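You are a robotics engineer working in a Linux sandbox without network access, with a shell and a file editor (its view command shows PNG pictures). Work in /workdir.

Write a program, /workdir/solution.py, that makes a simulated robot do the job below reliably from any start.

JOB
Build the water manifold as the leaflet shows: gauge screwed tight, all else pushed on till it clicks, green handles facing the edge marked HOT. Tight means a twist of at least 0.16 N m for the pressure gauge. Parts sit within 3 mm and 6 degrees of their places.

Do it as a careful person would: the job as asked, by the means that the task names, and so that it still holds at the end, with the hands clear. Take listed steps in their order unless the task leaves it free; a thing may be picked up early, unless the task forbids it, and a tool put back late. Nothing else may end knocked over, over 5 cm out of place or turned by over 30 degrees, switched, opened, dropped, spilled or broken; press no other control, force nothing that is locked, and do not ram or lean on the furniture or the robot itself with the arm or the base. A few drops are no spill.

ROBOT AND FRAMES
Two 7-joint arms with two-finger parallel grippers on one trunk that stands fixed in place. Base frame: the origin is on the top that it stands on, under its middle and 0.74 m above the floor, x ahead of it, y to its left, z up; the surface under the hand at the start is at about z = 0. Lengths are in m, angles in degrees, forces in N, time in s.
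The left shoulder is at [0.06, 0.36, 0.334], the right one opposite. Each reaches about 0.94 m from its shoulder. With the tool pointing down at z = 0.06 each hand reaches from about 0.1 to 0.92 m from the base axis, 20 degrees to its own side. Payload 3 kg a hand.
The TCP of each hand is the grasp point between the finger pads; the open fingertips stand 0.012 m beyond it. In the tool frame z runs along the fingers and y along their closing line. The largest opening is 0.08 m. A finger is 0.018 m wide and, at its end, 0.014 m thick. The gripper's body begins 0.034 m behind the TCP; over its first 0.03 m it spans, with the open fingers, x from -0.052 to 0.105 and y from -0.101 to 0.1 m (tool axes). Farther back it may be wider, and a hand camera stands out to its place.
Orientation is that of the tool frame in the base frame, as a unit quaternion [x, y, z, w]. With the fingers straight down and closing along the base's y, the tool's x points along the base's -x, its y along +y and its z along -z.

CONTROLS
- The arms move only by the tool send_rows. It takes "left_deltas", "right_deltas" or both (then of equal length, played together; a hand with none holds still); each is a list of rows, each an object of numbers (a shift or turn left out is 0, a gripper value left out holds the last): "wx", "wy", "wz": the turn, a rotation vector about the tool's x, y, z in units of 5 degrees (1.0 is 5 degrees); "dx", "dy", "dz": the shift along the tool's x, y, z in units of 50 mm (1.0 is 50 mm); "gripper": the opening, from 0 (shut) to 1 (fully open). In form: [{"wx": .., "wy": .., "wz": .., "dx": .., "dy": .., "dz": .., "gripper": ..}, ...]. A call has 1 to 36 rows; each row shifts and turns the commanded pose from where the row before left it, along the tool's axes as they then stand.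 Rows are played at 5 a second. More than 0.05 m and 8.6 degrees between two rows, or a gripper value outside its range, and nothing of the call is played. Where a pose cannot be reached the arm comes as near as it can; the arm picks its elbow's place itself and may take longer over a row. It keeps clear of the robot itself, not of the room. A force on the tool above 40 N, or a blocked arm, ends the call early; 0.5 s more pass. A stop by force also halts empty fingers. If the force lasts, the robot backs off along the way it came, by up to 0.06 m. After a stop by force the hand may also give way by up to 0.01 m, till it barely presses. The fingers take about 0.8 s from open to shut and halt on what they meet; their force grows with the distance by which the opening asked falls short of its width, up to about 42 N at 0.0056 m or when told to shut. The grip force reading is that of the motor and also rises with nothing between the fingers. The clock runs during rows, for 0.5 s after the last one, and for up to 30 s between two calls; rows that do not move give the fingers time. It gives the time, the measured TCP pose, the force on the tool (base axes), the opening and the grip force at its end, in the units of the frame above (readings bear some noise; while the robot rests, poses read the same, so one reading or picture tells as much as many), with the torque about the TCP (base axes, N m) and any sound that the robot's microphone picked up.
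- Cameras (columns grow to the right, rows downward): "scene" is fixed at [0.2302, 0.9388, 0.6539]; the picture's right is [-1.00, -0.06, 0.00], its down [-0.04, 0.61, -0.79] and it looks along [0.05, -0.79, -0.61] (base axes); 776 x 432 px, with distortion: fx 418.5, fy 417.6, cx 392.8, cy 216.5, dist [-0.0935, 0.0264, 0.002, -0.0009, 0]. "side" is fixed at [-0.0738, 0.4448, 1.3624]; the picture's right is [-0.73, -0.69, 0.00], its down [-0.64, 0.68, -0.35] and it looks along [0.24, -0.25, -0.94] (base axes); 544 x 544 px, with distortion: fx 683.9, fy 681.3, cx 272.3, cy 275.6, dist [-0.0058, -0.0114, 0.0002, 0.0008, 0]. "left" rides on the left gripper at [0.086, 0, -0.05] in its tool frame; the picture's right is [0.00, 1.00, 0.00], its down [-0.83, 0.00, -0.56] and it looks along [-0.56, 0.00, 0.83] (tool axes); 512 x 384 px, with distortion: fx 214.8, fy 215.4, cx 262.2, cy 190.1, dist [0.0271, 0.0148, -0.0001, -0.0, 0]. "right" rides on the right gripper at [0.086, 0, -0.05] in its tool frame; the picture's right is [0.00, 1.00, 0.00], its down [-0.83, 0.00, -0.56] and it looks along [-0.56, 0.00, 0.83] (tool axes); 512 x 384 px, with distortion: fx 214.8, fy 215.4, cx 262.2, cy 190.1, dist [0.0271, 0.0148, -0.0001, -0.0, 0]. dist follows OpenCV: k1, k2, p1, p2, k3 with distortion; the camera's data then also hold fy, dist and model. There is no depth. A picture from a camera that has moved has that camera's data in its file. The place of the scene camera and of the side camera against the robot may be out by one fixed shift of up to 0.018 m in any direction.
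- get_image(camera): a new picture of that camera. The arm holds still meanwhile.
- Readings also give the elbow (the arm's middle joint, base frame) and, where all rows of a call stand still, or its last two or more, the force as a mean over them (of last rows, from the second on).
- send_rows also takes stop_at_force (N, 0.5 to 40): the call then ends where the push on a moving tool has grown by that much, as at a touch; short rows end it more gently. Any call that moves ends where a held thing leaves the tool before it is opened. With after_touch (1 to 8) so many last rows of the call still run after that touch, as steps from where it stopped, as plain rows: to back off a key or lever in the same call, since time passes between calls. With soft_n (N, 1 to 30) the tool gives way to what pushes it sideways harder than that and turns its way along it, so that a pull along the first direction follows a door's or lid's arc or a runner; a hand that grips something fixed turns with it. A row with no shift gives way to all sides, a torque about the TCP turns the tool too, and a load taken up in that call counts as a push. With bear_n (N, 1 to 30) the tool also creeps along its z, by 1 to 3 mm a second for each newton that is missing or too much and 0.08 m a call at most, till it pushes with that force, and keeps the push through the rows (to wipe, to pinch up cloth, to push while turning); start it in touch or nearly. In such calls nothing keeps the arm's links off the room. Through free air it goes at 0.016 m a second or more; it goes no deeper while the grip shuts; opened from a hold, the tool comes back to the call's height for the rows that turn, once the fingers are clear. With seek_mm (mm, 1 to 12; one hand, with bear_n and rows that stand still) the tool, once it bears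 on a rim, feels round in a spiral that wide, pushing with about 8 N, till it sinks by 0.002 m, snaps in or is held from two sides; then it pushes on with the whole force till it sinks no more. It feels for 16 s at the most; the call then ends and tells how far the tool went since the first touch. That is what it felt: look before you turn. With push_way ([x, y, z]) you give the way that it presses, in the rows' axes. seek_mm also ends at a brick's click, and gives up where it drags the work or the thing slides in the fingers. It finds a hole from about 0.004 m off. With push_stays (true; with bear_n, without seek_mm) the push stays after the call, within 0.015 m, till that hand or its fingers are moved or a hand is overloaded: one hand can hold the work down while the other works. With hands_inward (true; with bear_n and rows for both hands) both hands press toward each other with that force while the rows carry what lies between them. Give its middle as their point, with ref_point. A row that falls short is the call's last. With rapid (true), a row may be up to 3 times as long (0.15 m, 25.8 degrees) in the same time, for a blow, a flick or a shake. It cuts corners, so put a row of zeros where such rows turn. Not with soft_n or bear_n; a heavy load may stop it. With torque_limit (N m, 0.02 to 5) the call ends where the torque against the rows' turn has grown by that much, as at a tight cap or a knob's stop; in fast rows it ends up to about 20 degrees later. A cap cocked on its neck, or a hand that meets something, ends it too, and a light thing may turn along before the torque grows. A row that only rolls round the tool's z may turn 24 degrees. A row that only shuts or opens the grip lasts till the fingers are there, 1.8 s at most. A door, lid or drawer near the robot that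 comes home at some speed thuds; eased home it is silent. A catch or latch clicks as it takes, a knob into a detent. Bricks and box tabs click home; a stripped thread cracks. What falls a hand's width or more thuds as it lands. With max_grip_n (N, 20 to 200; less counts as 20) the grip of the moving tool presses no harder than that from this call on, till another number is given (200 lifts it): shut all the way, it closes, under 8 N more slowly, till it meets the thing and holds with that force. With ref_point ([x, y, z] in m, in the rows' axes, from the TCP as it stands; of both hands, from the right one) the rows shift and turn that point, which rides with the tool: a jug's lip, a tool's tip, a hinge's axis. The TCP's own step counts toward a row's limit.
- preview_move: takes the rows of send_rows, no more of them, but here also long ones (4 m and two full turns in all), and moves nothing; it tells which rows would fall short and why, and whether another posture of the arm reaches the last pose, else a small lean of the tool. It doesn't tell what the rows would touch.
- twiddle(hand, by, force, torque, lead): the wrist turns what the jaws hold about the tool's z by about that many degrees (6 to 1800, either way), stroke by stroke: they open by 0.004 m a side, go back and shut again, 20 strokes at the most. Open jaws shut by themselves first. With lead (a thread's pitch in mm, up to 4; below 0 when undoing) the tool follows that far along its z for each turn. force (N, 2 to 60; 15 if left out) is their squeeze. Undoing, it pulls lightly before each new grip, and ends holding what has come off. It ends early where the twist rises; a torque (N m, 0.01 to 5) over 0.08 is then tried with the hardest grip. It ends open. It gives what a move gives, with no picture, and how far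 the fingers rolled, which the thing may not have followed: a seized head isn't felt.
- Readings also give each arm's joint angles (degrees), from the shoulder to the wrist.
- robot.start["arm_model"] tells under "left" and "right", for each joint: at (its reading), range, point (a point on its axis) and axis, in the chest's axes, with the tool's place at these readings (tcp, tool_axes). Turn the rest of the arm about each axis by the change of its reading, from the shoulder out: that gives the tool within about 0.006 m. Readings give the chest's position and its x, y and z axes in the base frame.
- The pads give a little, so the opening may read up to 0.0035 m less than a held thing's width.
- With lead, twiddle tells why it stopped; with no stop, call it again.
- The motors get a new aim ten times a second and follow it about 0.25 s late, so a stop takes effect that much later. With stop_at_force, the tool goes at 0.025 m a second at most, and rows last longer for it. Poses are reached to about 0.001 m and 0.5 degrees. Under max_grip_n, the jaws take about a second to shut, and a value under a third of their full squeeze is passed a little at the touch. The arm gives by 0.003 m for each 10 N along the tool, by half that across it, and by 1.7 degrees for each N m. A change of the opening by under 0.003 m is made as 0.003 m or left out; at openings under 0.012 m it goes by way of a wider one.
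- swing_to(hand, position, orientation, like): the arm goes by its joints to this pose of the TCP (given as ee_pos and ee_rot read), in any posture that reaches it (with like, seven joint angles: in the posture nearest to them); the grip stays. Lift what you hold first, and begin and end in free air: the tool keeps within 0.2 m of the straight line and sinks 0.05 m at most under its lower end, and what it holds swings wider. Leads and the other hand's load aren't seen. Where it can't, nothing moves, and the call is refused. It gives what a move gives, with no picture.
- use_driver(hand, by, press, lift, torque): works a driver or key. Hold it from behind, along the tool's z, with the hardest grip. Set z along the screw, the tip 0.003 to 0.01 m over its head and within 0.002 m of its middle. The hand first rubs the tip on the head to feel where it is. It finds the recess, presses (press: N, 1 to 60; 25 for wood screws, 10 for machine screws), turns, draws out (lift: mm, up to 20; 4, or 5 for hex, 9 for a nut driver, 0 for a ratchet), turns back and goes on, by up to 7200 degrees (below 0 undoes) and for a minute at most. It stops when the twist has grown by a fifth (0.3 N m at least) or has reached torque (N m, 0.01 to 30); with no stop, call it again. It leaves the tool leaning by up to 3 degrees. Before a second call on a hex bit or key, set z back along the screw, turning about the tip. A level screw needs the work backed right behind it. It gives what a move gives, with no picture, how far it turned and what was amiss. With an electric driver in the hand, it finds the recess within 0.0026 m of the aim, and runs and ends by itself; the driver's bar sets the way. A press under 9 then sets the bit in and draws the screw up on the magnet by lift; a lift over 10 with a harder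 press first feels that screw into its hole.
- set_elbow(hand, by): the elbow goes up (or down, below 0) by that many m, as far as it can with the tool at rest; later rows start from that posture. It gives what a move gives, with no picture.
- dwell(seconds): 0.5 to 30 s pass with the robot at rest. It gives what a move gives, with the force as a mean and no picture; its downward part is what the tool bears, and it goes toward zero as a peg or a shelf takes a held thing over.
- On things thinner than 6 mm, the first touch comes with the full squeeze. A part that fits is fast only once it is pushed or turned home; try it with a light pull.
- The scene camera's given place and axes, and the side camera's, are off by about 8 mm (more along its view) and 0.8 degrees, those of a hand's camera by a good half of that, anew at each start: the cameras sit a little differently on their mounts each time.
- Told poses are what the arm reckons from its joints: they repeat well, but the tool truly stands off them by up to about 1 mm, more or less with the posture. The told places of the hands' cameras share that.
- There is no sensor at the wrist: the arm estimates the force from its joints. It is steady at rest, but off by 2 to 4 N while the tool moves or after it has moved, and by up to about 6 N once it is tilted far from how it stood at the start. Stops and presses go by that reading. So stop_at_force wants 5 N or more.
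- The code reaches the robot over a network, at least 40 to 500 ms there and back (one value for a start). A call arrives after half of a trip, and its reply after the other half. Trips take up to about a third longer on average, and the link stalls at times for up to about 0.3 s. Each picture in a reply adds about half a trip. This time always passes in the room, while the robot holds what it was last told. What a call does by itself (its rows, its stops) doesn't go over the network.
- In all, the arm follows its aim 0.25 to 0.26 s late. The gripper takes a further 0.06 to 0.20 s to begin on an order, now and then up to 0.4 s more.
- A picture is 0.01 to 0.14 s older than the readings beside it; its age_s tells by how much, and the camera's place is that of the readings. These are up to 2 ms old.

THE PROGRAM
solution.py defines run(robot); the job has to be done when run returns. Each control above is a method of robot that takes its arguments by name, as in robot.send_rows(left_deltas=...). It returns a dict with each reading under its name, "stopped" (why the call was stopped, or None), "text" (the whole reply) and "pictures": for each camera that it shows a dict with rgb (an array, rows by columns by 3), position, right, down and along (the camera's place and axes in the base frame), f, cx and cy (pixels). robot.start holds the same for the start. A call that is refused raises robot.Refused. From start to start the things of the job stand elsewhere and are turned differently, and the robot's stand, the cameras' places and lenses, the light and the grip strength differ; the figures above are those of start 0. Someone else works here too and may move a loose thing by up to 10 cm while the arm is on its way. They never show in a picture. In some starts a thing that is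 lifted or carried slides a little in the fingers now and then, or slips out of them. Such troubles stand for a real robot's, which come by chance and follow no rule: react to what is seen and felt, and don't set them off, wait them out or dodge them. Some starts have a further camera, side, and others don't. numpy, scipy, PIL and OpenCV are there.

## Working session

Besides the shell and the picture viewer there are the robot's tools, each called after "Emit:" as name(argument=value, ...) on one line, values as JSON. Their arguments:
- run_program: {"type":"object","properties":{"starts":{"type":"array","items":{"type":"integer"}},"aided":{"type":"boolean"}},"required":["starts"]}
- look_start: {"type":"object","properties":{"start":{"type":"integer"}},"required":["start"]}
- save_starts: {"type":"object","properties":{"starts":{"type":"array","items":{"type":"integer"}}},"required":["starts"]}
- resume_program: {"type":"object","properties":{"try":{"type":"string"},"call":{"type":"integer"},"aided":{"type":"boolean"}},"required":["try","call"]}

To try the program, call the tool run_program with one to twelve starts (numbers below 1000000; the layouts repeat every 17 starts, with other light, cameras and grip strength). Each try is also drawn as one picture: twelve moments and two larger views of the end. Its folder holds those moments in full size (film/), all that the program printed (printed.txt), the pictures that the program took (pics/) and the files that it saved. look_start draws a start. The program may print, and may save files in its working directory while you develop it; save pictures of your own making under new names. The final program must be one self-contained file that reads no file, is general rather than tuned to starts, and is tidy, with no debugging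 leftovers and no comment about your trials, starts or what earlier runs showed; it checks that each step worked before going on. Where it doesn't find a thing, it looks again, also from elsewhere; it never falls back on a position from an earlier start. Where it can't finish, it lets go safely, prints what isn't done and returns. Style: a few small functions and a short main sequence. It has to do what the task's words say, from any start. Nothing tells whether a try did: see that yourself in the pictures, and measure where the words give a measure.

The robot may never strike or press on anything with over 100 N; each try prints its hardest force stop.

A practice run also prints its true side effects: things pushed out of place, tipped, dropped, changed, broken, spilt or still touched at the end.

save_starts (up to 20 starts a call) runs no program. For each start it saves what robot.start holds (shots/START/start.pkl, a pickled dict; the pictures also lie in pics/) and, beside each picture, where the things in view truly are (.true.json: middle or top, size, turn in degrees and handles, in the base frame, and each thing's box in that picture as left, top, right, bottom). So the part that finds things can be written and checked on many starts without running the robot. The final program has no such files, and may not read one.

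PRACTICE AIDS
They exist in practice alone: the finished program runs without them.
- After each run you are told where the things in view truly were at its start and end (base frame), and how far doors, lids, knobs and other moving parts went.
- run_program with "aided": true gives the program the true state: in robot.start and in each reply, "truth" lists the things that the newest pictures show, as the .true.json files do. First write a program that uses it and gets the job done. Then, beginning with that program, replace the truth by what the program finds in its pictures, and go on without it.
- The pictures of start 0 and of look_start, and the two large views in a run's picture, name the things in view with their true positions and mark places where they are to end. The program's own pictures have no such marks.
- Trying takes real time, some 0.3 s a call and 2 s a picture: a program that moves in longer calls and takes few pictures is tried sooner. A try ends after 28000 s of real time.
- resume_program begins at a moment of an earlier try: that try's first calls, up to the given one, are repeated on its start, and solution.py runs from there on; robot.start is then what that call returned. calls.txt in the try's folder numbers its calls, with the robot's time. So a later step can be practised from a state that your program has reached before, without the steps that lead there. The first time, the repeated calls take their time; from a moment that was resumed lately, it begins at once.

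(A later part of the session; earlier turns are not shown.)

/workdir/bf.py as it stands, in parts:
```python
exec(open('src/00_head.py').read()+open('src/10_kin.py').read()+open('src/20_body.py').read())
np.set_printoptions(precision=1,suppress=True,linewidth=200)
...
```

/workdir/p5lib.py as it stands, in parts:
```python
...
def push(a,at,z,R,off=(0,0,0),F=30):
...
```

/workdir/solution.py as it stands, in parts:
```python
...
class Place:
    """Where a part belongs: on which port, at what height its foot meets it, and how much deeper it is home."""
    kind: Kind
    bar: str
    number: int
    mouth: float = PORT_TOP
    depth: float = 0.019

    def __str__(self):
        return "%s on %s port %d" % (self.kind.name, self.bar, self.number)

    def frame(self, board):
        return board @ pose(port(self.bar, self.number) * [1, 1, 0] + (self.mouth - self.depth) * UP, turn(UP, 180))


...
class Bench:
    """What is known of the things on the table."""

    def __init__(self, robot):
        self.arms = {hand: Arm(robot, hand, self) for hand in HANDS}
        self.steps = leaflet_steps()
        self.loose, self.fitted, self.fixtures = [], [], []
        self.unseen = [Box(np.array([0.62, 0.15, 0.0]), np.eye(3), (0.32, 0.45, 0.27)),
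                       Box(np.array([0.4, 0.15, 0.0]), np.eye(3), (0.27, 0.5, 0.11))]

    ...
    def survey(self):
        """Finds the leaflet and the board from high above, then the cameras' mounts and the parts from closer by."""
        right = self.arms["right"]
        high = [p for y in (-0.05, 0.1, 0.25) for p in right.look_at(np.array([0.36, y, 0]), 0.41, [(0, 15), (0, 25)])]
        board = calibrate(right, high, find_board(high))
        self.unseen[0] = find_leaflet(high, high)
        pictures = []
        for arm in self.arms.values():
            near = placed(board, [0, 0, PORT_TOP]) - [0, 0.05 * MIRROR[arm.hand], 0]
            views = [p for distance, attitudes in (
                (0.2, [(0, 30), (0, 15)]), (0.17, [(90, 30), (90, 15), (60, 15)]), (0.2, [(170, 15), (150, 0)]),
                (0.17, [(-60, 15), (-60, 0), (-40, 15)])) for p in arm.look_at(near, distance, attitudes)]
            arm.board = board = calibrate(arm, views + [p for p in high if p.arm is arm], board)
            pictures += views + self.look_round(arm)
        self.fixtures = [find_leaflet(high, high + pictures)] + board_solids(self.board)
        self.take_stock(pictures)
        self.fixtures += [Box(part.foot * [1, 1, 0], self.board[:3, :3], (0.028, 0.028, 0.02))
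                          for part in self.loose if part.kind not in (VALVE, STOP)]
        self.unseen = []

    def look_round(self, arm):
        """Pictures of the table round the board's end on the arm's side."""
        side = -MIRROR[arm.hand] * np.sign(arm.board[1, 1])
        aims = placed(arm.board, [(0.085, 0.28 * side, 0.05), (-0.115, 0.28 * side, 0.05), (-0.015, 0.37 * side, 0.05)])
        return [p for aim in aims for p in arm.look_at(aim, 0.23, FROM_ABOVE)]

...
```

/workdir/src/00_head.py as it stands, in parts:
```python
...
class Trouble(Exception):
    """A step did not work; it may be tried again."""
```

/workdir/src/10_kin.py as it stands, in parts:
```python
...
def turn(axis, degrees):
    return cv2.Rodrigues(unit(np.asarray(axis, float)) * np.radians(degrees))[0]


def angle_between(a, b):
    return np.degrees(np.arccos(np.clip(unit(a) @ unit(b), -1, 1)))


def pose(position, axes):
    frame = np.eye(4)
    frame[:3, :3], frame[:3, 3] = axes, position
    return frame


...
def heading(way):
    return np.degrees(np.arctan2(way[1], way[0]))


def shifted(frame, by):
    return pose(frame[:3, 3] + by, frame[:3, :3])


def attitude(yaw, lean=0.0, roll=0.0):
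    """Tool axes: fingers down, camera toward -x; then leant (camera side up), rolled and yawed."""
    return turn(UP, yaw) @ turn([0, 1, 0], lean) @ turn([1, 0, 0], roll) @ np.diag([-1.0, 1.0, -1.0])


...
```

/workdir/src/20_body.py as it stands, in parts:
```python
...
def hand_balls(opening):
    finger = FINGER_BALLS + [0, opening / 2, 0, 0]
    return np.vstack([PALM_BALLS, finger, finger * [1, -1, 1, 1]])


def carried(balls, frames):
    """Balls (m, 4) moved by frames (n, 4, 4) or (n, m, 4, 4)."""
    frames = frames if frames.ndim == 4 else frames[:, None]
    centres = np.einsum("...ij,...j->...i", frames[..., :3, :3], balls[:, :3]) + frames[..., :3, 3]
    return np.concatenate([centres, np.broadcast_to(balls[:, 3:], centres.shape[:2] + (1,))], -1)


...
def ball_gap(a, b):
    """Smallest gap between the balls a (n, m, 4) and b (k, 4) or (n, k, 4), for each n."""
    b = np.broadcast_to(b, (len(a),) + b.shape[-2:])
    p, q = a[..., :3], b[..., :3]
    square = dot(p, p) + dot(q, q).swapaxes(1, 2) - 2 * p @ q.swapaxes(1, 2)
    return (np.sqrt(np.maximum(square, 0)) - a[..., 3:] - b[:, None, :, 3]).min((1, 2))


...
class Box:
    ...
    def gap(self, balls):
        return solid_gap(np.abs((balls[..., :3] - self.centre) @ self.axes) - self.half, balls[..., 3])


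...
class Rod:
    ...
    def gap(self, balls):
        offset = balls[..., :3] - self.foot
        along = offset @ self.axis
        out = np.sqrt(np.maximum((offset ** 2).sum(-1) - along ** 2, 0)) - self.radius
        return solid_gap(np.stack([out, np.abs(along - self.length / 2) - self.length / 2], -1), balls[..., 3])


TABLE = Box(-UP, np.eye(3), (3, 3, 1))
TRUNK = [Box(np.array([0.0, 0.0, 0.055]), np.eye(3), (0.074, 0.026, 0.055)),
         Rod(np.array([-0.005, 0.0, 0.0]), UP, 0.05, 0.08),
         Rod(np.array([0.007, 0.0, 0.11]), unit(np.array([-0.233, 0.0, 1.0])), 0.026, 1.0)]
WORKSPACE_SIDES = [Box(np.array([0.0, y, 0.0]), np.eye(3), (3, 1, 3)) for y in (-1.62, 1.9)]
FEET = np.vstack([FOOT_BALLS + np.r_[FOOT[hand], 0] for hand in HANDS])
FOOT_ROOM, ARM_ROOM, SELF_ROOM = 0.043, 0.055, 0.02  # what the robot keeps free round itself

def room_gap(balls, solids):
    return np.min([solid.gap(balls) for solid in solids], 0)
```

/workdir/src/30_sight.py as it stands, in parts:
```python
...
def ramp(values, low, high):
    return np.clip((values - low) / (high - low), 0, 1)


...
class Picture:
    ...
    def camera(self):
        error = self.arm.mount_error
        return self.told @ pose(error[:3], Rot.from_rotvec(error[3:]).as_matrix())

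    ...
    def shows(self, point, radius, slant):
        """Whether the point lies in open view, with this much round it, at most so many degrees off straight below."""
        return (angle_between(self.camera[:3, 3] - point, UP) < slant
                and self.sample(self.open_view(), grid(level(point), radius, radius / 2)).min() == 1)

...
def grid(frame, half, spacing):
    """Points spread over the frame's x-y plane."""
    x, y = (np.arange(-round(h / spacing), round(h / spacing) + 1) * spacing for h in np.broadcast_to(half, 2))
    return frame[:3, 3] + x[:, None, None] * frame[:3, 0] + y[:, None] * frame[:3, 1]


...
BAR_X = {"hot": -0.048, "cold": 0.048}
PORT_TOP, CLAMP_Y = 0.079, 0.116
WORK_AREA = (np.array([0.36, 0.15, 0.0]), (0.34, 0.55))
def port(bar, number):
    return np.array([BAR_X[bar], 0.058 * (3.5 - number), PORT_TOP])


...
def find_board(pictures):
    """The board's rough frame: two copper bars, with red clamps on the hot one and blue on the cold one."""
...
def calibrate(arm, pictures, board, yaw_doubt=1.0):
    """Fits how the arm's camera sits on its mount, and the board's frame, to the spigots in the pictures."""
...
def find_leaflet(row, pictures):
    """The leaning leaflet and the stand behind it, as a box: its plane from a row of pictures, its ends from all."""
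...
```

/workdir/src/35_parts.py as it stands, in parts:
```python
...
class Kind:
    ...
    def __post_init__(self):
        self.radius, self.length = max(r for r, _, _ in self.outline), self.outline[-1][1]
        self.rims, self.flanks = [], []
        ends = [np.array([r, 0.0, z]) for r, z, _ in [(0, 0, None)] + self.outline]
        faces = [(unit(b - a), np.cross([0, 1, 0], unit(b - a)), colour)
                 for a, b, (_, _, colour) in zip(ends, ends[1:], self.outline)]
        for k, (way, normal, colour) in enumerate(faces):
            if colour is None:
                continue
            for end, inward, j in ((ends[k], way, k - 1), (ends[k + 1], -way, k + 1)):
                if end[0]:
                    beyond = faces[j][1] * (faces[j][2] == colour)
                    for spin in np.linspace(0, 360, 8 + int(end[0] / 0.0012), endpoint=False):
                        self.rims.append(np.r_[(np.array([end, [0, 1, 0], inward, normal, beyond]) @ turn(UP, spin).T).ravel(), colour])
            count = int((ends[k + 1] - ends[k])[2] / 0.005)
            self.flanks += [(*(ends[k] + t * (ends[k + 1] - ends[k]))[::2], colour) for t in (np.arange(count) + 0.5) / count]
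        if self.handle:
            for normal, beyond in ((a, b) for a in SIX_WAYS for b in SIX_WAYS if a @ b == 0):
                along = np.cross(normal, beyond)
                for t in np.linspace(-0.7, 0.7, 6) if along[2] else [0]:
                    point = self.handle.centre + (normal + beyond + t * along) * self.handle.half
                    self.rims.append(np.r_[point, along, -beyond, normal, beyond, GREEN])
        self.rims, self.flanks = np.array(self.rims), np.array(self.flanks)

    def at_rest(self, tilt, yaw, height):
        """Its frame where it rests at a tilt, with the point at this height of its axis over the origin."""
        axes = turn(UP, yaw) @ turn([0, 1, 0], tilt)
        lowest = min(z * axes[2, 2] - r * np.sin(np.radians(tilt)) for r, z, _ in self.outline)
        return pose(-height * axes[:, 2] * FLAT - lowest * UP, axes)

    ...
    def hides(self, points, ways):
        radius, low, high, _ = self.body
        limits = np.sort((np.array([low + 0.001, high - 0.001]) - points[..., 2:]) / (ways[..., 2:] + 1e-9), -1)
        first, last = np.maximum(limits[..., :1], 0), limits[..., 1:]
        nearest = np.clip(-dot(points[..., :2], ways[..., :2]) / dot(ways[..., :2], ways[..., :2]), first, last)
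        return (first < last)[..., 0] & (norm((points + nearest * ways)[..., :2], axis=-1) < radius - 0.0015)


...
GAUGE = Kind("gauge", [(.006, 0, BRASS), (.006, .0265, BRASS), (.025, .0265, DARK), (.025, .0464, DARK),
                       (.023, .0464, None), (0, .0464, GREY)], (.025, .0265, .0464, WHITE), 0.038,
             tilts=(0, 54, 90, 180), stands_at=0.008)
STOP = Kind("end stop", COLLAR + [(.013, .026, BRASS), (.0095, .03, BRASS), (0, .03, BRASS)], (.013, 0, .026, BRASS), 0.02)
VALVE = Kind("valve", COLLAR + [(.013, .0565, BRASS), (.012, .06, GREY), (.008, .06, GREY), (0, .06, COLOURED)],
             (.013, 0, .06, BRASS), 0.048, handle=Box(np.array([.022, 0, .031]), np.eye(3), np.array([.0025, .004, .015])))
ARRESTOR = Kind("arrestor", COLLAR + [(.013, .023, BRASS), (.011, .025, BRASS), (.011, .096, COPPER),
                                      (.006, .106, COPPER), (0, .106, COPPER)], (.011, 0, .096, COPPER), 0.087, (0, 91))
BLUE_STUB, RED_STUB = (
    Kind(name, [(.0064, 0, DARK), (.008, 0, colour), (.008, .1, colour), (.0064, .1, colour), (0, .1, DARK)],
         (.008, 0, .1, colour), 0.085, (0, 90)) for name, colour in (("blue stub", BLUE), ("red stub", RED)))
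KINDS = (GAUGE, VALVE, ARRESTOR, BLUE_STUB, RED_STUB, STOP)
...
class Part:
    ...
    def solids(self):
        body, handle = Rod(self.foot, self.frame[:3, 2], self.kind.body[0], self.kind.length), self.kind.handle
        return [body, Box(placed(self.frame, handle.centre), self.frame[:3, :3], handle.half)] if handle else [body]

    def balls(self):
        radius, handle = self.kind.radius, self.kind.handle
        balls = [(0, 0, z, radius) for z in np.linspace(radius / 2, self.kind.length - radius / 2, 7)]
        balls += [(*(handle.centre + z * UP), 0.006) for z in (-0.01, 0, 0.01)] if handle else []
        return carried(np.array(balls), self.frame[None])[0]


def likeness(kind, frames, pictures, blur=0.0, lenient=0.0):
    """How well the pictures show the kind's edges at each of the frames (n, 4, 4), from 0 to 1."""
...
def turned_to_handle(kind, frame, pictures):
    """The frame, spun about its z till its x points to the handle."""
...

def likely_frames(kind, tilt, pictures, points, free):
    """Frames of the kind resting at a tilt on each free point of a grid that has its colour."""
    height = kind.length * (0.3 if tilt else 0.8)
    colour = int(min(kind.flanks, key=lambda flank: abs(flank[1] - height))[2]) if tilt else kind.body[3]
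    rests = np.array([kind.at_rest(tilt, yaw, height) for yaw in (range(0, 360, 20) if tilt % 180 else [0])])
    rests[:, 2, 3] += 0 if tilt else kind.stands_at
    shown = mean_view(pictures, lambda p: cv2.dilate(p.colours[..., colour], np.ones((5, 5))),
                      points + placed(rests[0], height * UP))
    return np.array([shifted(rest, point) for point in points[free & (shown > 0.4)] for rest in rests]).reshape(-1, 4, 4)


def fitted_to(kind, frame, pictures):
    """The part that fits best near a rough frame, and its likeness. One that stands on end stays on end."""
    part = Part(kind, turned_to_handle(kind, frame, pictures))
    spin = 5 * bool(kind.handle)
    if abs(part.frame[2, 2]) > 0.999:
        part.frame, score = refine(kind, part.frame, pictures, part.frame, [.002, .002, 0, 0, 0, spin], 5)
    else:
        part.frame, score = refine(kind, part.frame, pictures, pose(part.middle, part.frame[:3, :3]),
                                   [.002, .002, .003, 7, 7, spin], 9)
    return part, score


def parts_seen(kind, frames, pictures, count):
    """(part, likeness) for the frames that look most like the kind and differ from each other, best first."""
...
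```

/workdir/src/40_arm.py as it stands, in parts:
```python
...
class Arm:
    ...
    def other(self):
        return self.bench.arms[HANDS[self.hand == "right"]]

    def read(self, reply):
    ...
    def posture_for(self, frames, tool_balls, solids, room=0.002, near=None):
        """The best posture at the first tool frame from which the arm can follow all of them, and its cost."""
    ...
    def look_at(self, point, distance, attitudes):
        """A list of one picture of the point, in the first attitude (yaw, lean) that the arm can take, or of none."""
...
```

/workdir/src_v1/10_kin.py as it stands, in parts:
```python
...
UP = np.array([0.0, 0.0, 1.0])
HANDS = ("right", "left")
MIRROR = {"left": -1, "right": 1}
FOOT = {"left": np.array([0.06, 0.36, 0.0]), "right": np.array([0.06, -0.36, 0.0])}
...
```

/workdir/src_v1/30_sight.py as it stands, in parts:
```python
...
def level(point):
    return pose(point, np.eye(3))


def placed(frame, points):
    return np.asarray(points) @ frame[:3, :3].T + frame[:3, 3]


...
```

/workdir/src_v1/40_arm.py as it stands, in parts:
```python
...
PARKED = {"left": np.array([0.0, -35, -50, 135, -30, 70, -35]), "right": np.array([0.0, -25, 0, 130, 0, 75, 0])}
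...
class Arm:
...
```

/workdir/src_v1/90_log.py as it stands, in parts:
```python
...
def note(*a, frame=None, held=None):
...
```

```bash
cd /workdir && python - <<'E'
def sub(f,a,b):
    s=open(f).read();assert s.count(a)==1,(f,a);open(f,'w').write(s.replace(a,b))
f='src/35_parts.py'
sub(f,'''        radius, handle = self.kind.radius, self.kind.handle
        balls = [(0, 0, z, radius) for z in np.linspace(radius / 2, self.kind.length - radius / 2, 7)]
        balls += [(*(handle.centre + z * UP), 0.006) for z in (-0.01, 0, 0.01)] if handle else []
        return carried(np.array(balls), self.frame[None])[0]
''','''        return carried(self.kind.balls, self.frame[None])[0]
''')
sub(f,'''        if self.handle:
            for normal''','''        radius, low, high, _ = self.body
        size = min(radius, (high - low) / 2)
        self.balls = [(x, y, z, size) for z in np.linspace(low + size / 2, self.length - size / 2, 7) for x, y in [(0, 0)]]
        if self.handle:
            self.balls += [(*(self.handle.centre + z * UP), 0.006) for z in (-0.01, 0, 0.01)]
            for normal''')
sub(f,'''        radius, low, high, _ = self.body
        size = min(radius, (high - low) / 2)
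        self.balls = [(x, y, z, size) for z in np.linspace(low + size / 2, self.length - size / 2, 7) for x, y in [(0, 0)]]
''','''        heights = np.linspace(0.005, self.length - 0.005, 8)
        self.balls = [(0, 0, z, next(r for r, top, _ in self.outline if top >= z)) for z in heights]
''')
sub(f,'self.rims, self.flanks = np.array(self.rims), np.array(self.flanks)','self.rims, self.flanks, self.balls = map(np.array, (self.rims, self.flanks, self.balls))')
sub(f,'''        body, handle = Rod(self.foot, self.frame[:3, 2], self.kind.body[0], self.kind.length), self.kind.handle
        return [body, Box(placed(self.frame, handle.centre), self.frame[:3, :3], handle.half)] if handle else [body]
''','''        (radius, low, _, _), handle, axes = self.kind.body, self.kind.handle, self.frame[:3, :3]
        solids = [Rod(placed(self.frame, low * UP), axes[:, 2], radius, self.kind.length - low)]
        solids += [Rod(self.foot, axes[:, 2], self.kind.outline[0][0], low)] if low else []
        return solids + ([Box(placed(self.frame, handle.centre), axes, handle.half)] if handle else [])
''')
sub(f,'''def likely_frames(kind, tilt, pictures, points, free):
    """Frames of the kind resting at a tilt on each free point of a grid that has its colour."""''','''def likely_frames(kind, tilt, pictures, points):
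    """Frames of the kind resting at a tilt on each point of a grid that has its colour."""''')
sub(f,'points[free & (shown > 0.4)] for rest in rests]','points[shown > 0.4] for rest in rests]')
sub(f,'''    return np.array([shifted(rest, point) for point in points[shown > 0.4] for rest in rests]).reshape(-1, 4, 4)
''','''    frames = np.tile(rests, (np.count_nonzero(shown > 0.4), 1, 1))
    frames[:, :3, 3] += np.repeat(points[shown > 0.4], len(rests), 0)
    return frames
''')
sub(f,'''    part = Part(kind, turned_to_handle(kind, frame, pictures))
''','''    above = [picture for picture in pictures if picture.shows(Part(kind, frame).middle, 0.02, 30)]
    part = Part(kind, turned_to_handle(kind, frame, above if above and frame[2, 2] > 0.9 else pictures))
''')
f='src/20_body.py'
sub(f,'''WORKSPACE_SIDES''','''PEDESTALS = [Rod(FOOT[hand], UP, 0.07, 0.13) for hand in HANDS]
WORKSPACE_SIDES''')
sub(f,'''def room_gap(balls, solids):
    return np.min([solid.gap(balls) for solid in solids], 0)
''','''def room_gap(balls, solids):
    return np.min([solid.gap(balls) for solid in solids], 0)


def room_over(points, solids, heights=(0.01,)):
    """How far the solids are from each of the points, at these heights above it."""
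    spots = points[..., None, :] + np.outer(heights, UP)
    return room_gap(np.concatenate([spots, np.zeros_like(spots[..., :1])], -1), solids)
''')
E
cat > src/50_bench.py <<'E'


# ---------------------------------------------------------------- the bench

@dataclass(eq=False)
class Place:
    """Where a part belongs: on which port, at what height its foot meets it, and how much deeper it is home."""
    kind: Kind
    bar: str
    number: int
    mouth: float = PORT_TOP
    depth: float = 0.019
    part: Part = None  # what has been put on
    fast: bool = False  # it has clicked, or is tight
    done: bool = False

    def __str__(self):
        return "%s on %s port %d" % (self.kind.name, self.bar, self.number)

    def frame(self, board):
        return board @ level(port(self.bar, self.number) * FLAT + (self.mouth - self.depth) * UP, 180)


def leaflet_steps():
    valves = {"cold": (2, 3, 4), "hot": (2, 4, 5)}
    return [[Place(GAUGE, "cold", 6, depth=0.01)],
            [Place(STOP, "cold", 5), Place(STOP, "hot", 3), Place(STOP, "hot", 6)],
            *([Place(VALVE, bar, n) for n in valves[bar]] for bar in ("cold", "hot")),
            [Place(ARRESTOR, "cold", 1), Place(ARRESTOR, "hot", 1)],
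            *([Place(kind, bar, n, mouth=0.12) for n in valves[bar]]
              for kind, bar in ((BLUE_STUB, "cold"), (RED_STUB, "hot")))]


FROM_ABOVE = [(0, 30), (0, 15), (30, 30), (-30, 30), (90, 30), (0, 0), (-90, 30), (180, 15)]
FROM_THREE_SIDES = [[(yaw + more, lean) for lean in (0, 15) for more in (0, 30, -30, 60, -60)] for yaw in (0, 110, -110)]
SURE, LIKELY, ABSENT = 0.26, 0.17, 0.12  # likenesses


class Bench:
    """What is known of the things on the table."""

    def __init__(self, robot):
        self.arms = {hand: Arm(robot, hand, self) for hand in HANDS}
        self.steps = leaflet_steps()
        self.places = [place for places in self.steps for place in places]
        self.fixtures, self.racks, self.holes, self.loose = [], [], [], []
        self.lost_at = None  # where a part was last known to be
        self.unseen = [Box(np.array([0.62, 0.15, 0.0]), np.eye(3), (0.32, 0.45, 0.27)),
                       Box(np.array([0.4, 0.15, 0.0]), np.eye(3), (0.27, 0.5, 0.11))]

    @property
    def board(self):
        return self.arms["right"].board

    @property
    def parts(self):
        return self.loose + [place.part for place in self.places if place.part]

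    def things(self, but=None):
        """The solids that stand on the table, racks aside."""
        return TRUNK + PEDESTALS + self.fixtures + [solid for part in self.parts if part is not but for solid in part.solids()]

    def solids(self, but=None):
        return [TABLE] + WORKSPACE_SIDES + self.unseen + self.racks + self.things(but)

    def missing(self, kind):
        known = self.parts + [arm.load for arm in self.arms.values() if arm.load]
        return sum(place.kind is kind for place in self.places) - sum(part.kind is kind for part in known)

    def in_the_open(self, points, but=None):
        """Which points of the table, near the board, leave a hand room to work."""
        x, y, _ = np.moveaxis(placed(inverse(self.board), points), -1, 0)
        return ((np.abs(x - 0.015) < 0.185) & (np.abs(y) < 0.42) & (room_over(points, PEDESTALS) > 0.16)
                & (room_over(points, TRUNK) > 0.1) & (room_over(points, self.racks + self.things(but), (0.01, 0.1, 0.2)) > 0.045))

    def survey(self):
        """Finds the leaflet and the board from high above, then the cameras' mounts and the parts from closer by."""
        right = self.arms["right"]
        high = [p for y in (-0.05, 0.1, 0.25) for p in right.look_at(np.array([0.36, y, 0]), 0.41, [(0, 15), (0, 25)])]
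        board = calibrate(right, high, find_board(high))
        self.unseen[0] = find_leaflet(high, high)
        pictures = []
        for arm in self.arms.values():
            near = placed(board, [0, 0, PORT_TOP]) - [0, 0.05 * MIRROR[arm.hand], 0]
            views = [p for distance, attitudes in (
                (0.2, [(0, 30), (0, 15)]), (0.17, [(90, 30), (90, 15), (60, 15)]), (0.2, [(170, 15), (150, 0)]),
                (0.17, [(-60, 15), (-60, 0), (-40, 15)])) for p in arm.look_at(near, distance, attitudes)]
            arm.board = board = calibrate(arm, views + high, board) if arm is right else calibrate(arm, views, board, 0.002)
            pictures += views + self.look_round(arm)
        self.fixtures = board_solids(self.board) + [find_leaflet(high, high + pictures)]
        for kind in KINDS:
            frames = likely_frames(kind, 0, pictures, grid(level(WORK_AREA[0]), WORK_AREA[1], 0.003))
            found = parts_seen(kind, self.possible(kind, frames), pictures, 9)
            self.loose += [part for part, score in found[:self.missing(kind)] if score > SURE]
        self.holes = [Part(part.kind, part.frame) for part in self.loose if part.kind not in (VALVE, STOP)]
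        self.racks = [Box(hole.foot * FLAT, self.board[:3, :3], (0.028, 0.028, 0.02)) for hole in self.holes]
        self.unseen = []
        for part in self.loose:
            if part.kind.handle and not any(picture.shows(part.middle, 0.02, 30) for picture in pictures):
                pictures += self.views_of(part.middle, 0.2, [FROM_ABOVE])
                part.frame = fitted_to(part.kind, part.frame, pictures)[0].frame

    def look_round(self, arm):
        """Pictures of the table round the board's end on the arm's side."""
        side = -MIRROR[arm.hand] * np.sign(arm.board[1, 1])
        aims = placed(arm.board, [(0.085, 0.28 * side, 0.05), (-0.115, 0.28 * side, 0.05), (-0.015, 0.37 * side, 0.05)])
        return [p for aim in aims for p in arm.look_at(aim, 0.23, FROM_ABOVE)]

    def views_of(self, point, distance, sides):
        """Pictures of a point from each side that can be reached, by the arm that is at work or else the nearer."""
        views = []
        for arm in sorted(self.arms.values(), key=lambda a: norm(a.tool[:3, 3] - point) + norm(FOOT[a.hand] - point) / 2):
            if len(views) < min(2, len(sides)) and not arm.other.load:
                views += [p for side in sides for p in arm.look_at(point, distance, side) or arm.look_at(point, distance + 0.08, side)]
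        return views

    def possible(self, kind, frames):
        """Those of the frames at which a part would not stick in something else."""
        return frames[room_gap(carried(kind.balls, frames), self.things()) > -0.005]

    def find(self, kind, pictures, middle, half):
        """(part, likeness) of what looks like the kind in an area, however it rests on the table, board or racks."""
        points = grid(level(middle * FLAT), half, 0.003)
        frames = [likely_frames(kind, tilt, pictures, points) for tilt in kind.tilts]
        for height, tilt in itertools.product((0.01, 0.019, 0.04, 0.06), {*kind.tilts, 65, 115}):
            raised = likely_frames(kind, tilt, pictures, points + height * UP)
            frames.append(raised[room_gap(carried(kind.balls, raised), self.racks + self.fixtures[:-1]) < 0.004])
        frames = self.possible(kind, np.vstack(frames))
        frames = frames[np.random.default_rng(0).permutation(len(frames))[:20000]]
        return [(part, score) for part, score in parts_seen(kind, frames, pictures, 6)
                if len(self.possible(kind, part.frame[None]))]

    def gone(self, part, pictures):
        """Whether the pictures show the part's place without the part."""
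        top, others = placed(part.frame, 0.9 * part.kind.length * UP), self.things(but=part)
        clear = [p for p in pictures if p.shows(top, 0.02, 45) and p.shows(part.middle, 0.02, 45)
                 and room_over(np.linspace(part.middle, p.camera[:3, 3], 30), others, [0]).min() > 0.005]
        return bool(clear) and likeness(part.kind, part.frame[None], clear, 0.0015)[0] < ABSENT

    def overviews(self):
        """Sets of pictures of one stretch of the table after another, first of where something was lost."""
        if self.lost_at is not None:
            yield self.views_of(self.lost_at, 0.24, FROM_THREE_SIDES)
        for arm in sorted(self.arms.values(), key=lambda a: norm(a.tool[:3, 3] - self.board[:3, 3])):
            yield self.look_round(arm)
        for x, y in ((0, -.1), (0, .1), (-.2, 0), (.25, -.35), (0, -.55), (-.25, -.35), (.25, .35), (0, .5), (-.25, .38), (.4, 0)):
            yield self.views_of(placed(self.board, [x, y, 0]), 0.3, FROM_THREE_SIDES)

    def search(self):
        """Finds every part that is missing, taking a close look at each thing that may be one."""
        for pictures in self.overviews():
            self.loose = [part for part in self.loose if not self.gone(part, pictures)]
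            for kind in KINDS:
                while self.missing(kind) and self.confirm(self.find(kind, pictures, *TABLE_AREA)):
                    pass
            if not any(map(self.missing, KINDS)):
                self.lost_at = None
                return
        raise Trouble("a %s is nowhere to be seen" % next(filter(self.missing, KINDS)).name)

    def confirm(self, candidates):
        """Looks closely at the likeliest candidate, and notes the part there if there is one."""
        for rough, score in candidates[:1]:
            note("rough", rough.kind.name, score, rough.middle, rough.tilt)
            views = self.views_of(rough.middle, 0.15, FROM_THREE_SIDES) if score > LIKELY else []
            found = self.find(rough.kind, views, rough.middle, 0.05) if views else []
            note_found(found)
            if found and found[0][1] > SURE - 0.04:
                self.loose.append(found[0][0])
                return True
        return False


def board_solids(board):
    solids = [Box(board[:3, 3], board[:3, :3], (0.11, 0.2, 0.018))]
    for bar, x in BAR_X.items():
        solids.append(Box(placed(board, [x, 0, 0.037]), board[:3, :3], (0.016, 0.18, 0.02)))
        solids += [Rod(placed(board, port(bar, n) * FLAT), UP, 0.0095, PORT_TOP) for n in range(1, 7)]
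    return solids
E
sed -i 's/^WORK_AREA = .*/WORK_AREA = (np.array([0.36, 0.15, 0.0]), (0.34, 0.55))  # middle and half sides\nTABLE_AREA = (np.array([0.36, 0.15, 0.0]), (0.45, 0.65))/' src/30_sight.py
cat > src/60_plan.py <<'E'


# ---------------------------------------------------------------- planning a move

FINGER_ROOM, HOVER, STRIDE = 0.008, 0.03, 0.03


@dataclass
class Station:
    """Tool frames that the arm can follow in straight lines from a posture: from above down to the work, or on."""
    track: np.ndarray
    joints: np.ndarray
    cost: float

    @property
    def tool(self):
        return self.track[3]


@dataclass
class Move:
    """An arm's grasp on a part that suits a goal."""
    arm: Arm
    part: Part
    grasp: Station


def open_for(kind):
    return 2 * (kind.body[0] + FINGER_ROOM)


def lift(part):
    return 0.055 if part.tilt < 10 and part.kind not in (VALVE, STOP) else 0.07


def descent(tool, rise):
    return [shifted(tool, height * UP) for height in np.linspace(rise, 0, 4)]


def best_station(arm, tracks, costs, balls, solids, near=None):
    """The best of the tracks that the arm can follow with these balls on its tool, or None."""
    if not len(tracks):
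        return None
    tracks = np.array(tracks)
    ends = [carried(balls, tracks[:, k]) for k in {3, tracks.shape[1] - 1}]
    room = np.min([gap for at in ends for gap in (room_gap(at, solids), ball_gap(at[:, :len(hand_balls(0))], FEET) - FOOT_ROOM)], 0)
    costs = costs + 150 * np.maximum(0.008 - room, 0)
    stations = []
    for k in np.argsort(costs):
        if room[k] > 0.002 and len(stations) < 3:
            joints, cost = arm.posture_for(tracks[k], balls, solids, near=near)
            if joints is not None:
                stations.append(Station(tracks[k], joints, cost + costs[k]))
    return min(stations, key=lambda station: station.cost, default=None)


def grasps(part):
    """Groups of tool frames that hold a part, with what speaks against each group; a group holds it alike."""
    kind, axes = part.kind, part.frame[:3, :3]
    if part.tilt < 12:
        heights, leans = [kind.grip_at], [0] if kind is GAUGE else [0, 15, 30, -15, -30, 42, -42]
    elif part.tilt > 168:
        heights, leans = [0.008, 0.036] if kind is GAUGE else [kind.length - kind.grip_at], [0, 30, 45, 60, -20, -28]
    else:
        heights, leans = [kind.grip_at] + {VALVE: [0.055], STOP: [0.015]}.get(kind, []), [0, 20, 35, 45, -20, -28]
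    for height, lean in itertools.product(heights, leans):
        centre = placed(part.frame, height * UP)
        lowest = 0.0145 * np.cos(np.radians(lean)) + 0.0095 * np.sin(np.radians(abs(lean)))
        centre[2] = max(centre[2], (part.balls() @ [0, 0, 1, -1]).min() + lowest, lowest)
        against = 0.015 * abs(lean) + 0.4 * (lean < 0) + 1.0 * (abs(lean) > 30 and part.tilt < 12)
        if 12 <= part.tilt <= 168:
            for yaw in (0, 180):
                yield [pose(centre, attitude(heading(axes[:, 2]) + yaw, lean))], against
        elif kind.handle:
            for spin, cost in ((0, 0), (20, 0.8), (-20, 0.8), (35, 1.5), (-35, 1.5), (180, 3), (150, 4), (210, 4)):
                yield [pose(centre, attitude(heading(-axes[:, 0]) + spin, lean))], against + cost
        else:
            yield [pose(centre, attitude(yaw, lean)) for yaw in range(0, 360, 10)], against


def grasp_station(arm, part, tools):
    solids = arm.bench.solids(but=part) + part.solids()[2 if part.kind is GAUGE else 1:]
    if part.tilt > 12:
        solids[0] = Box(TABLE.centre - 0.002 * UP, TABLE.axes, TABLE.half)
    return best_station(arm, [descent(tool, lift(part)) for tool in tools], 0.0, hand_balls(open_for(part.kind)), solids)


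def seat(arm, load, place, near=None):
    """The station at which a load, given in the tool's frame, sits at its place."""
    kind, balls = load.kind, hand_balls(open_for(load.kind))
    if kind is GAUGE:
        if angle_between(load.frame[:3, 2], -UP) > 3 or norm(load.middle[:2]) > 0.0025:
            return None
        balls = np.vstack([np.c_[balls[:, :3] @ turn(UP, spin), balls[:, 3]] for spin in range(0, 360, 30)])
    tools = [place.frame(arm.board) @ level(np.zeros(3), spin) @ inverse(load.frame)
             for spin in ([0] if kind.handle else range(0, 360, 15))]
    costs = np.array([0.004 * angle_between(tool[:3, 0], -arm.board[:3, 0]) + 0.04 * max(angle_between(tool[:3, 2], -UP) - 32, 0)
                      for tool in tools])
    return best_station(arm, [descent(tool, place.depth + HOVER) for tool in tools], costs, balls, arm.bench.solids(), near)


def rest(arm, load, spots, near=None):
    """The station at which a load can be set down: upright if it may be, in an empty hole of its rack or on a spot."""
    kind, bench = load.kind, arm.bench
    frames = [(hole.frame, 0) for hole in bench.holes if hole.kind is kind and room_over(hole.foot, bench.things()) > 0.012]
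    for tilt in (0, 90, 100, 108, 180) if len(kind.tilts) > 2 else (0,):
        if tilt or kind is not GAUGE:
            frames += [(shifted(kind.at_rest(tilt, 0, kind.length / 2), spot), 1 + tilt / 20 + rank / 10) for rank, spot in enumerate(spots)]
    tools, costs = [], []
    for (frame, cost), yaw in itertools.product(frames, range(0, 360, 20)):
        middle = Part(kind, frame).middle
        spun = level(middle, yaw) @ shifted(frame, -middle)
        if 1 < Part(kind, frame).tilt < 179:
            spun = spun @ level(np.zeros(3), heading(np.cross([0, 1, 0], load.frame[:3, 2]) @ load.frame[:3, :3]))
        tools.append(spun @ inverse(load.frame))
        costs.append(cost + 0.01 * angle_between(spun[:3, 0], -bench.board[:3, 0]) * bool(kind.handle))
    return best_station(arm, [descent(tool, 0.06) for tool in tools], np.array(costs), hand_balls(open_for(kind)), bench.solids(), near)


def open_spots(bench, point):
    """A few points of the table that lie in the open, apart from each other and near the given one."""
    points = grid(bench.board, (0.2, 0.42), 0.01)
    points, spots = points[bench.in_the_open(points)], []
    while len(points) and len(spots) < 6:
        spots.append(points[norm(points - point, axis=1).argmin()])
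        points = points[norm(points - spots[-1], axis=1) > 0.07]
    return spots


def ways_out(bench, part):
    """(way, gain): the ways in which a push brings a part nearer to open table, and by how much of the push."""
    spacing, reach = 0.005, part.kind.radius + 0.003
    points = grid(level(part.middle * FLAT), 0.3, spacing)
    room = room_over(points, bench.racks + bench.things(but=part))
    left = np.where(bench.in_the_open(points, but=part), 0.0, 9.0)
    for _ in range(90):
        beside = ndimage.grey_erosion(left, structure=-norm(grid(np.eye(4), spacing, spacing), axis=-1))
        left = np.minimum(left, beside + 0.03 * ramp(room, reach + 0.004, reach - 0.004))
    middle, ways = len(points) // 2, []
    for yaw in range(0, 360, 15):
        way = turn(UP, yaw)[:, 0]
        cells = (middle + np.outer(np.linspace(0, STRIDE, 7), way[:2]) / spacing).T
        ahead, room_ahead = (ndimage.map_coordinates(values, cells, order=1) for values in (left, room))
        if room_ahead.min() >= min(room_ahead[0], reach) - 0.001 and ahead[-1] < ahead[0]:
            ways.append((way, min((ahead[0] - ahead[-1]) / STRIDE, 1)))
    return ways


def shove(arm, load, part, ways, near=None):
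    """The station from which a long load, with its foot low behind a part, pushes the part along one of the ways."""
    tracks, costs = [], []
    for (way, gain), yaw, lean in itertools.product(ways, range(0, 360, 15), range(-45, 50, 15)):
        axes = attitude(yaw, lean)
        along = axes @ load.frame[:3, 2]
        if along[2] > 0.75 and -0.55 < along @ way < 0.05:
            behind = ((part.balls()[:, :3] - part.middle) @ -way + part.balls()[:, 3]).max() + load.kind.radius + 0.005
            foot = part.middle * FLAT - behind * way + (0.004 + load.kind.radius * norm(along[:2])) * UP
            foot -= 0.005 * (along - (along @ way) * way) * FLAT
            tool = pose(foot - axes @ load.foot, axes)
            tracks.append(descent(tool, 0.05) + [shifted(tool, k * (STRIDE + 0.005) * way) for k in (0.5, 1)])
            costs.append(4 * (1 - gain) + norm(along[:2]) + 0.5 * abs(axes[:, 0] @ way))
    solids = arm.bench.solids(but=part)
    solids[0] = Box(TABLE.centre - 0.008 * UP, TABLE.axes, TABLE.half)
    return best_station(arm, tracks, np.array(costs), np.vstack([hand_balls(2 * load.kind.body[0]), load.balls()]), solids, near)


def plan(bench, parts, goals):
    """The easiest move that takes one of the parts so that one of the goals can be met, or None.

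    A goal gives the station for an arm and its load, or None; earlier goals are preferred.
    """
    best, least, stations = None, np.inf, {}
    options = [(against + norm(part.foot - FOOT[arm.hand]) + 0.5 * np.allclose(arm.joints, PARKED[arm.hand], atol=10), arm, part, tools)
               for part in parts for tools, against in grasps(part) for arm in bench.arms.values()]
    for against, arm, part, tools in sorted(options, key=lambda option: option[0]):
        if against + 1.2 > least:
            break
        grasp = grasp_station(arm, part, tools)
        if grasp is None:
            continue
        load = Part(part.kind, inverse(grasp.tool) @ part.frame)
        for rank, goal in enumerate(goals):
            key = (arm, goal, part.kind, *np.round(load.frame[:3, [2, 3, 0 if part.kind.handle else 2]], 3).ravel())
            if key not in stations:
                stations[key] = goal(arm, load)
            if stations[key]:
                cost = against + grasp.cost + stations[key].cost + rank + 0.002 * np.abs(grasp.joints - stations[key].joints).sum()
                if cost < least:
                    best, least = Move(arm, part, grasp), cost
                    best.goal = goal
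    return best
E
```

```text
(no output)
```

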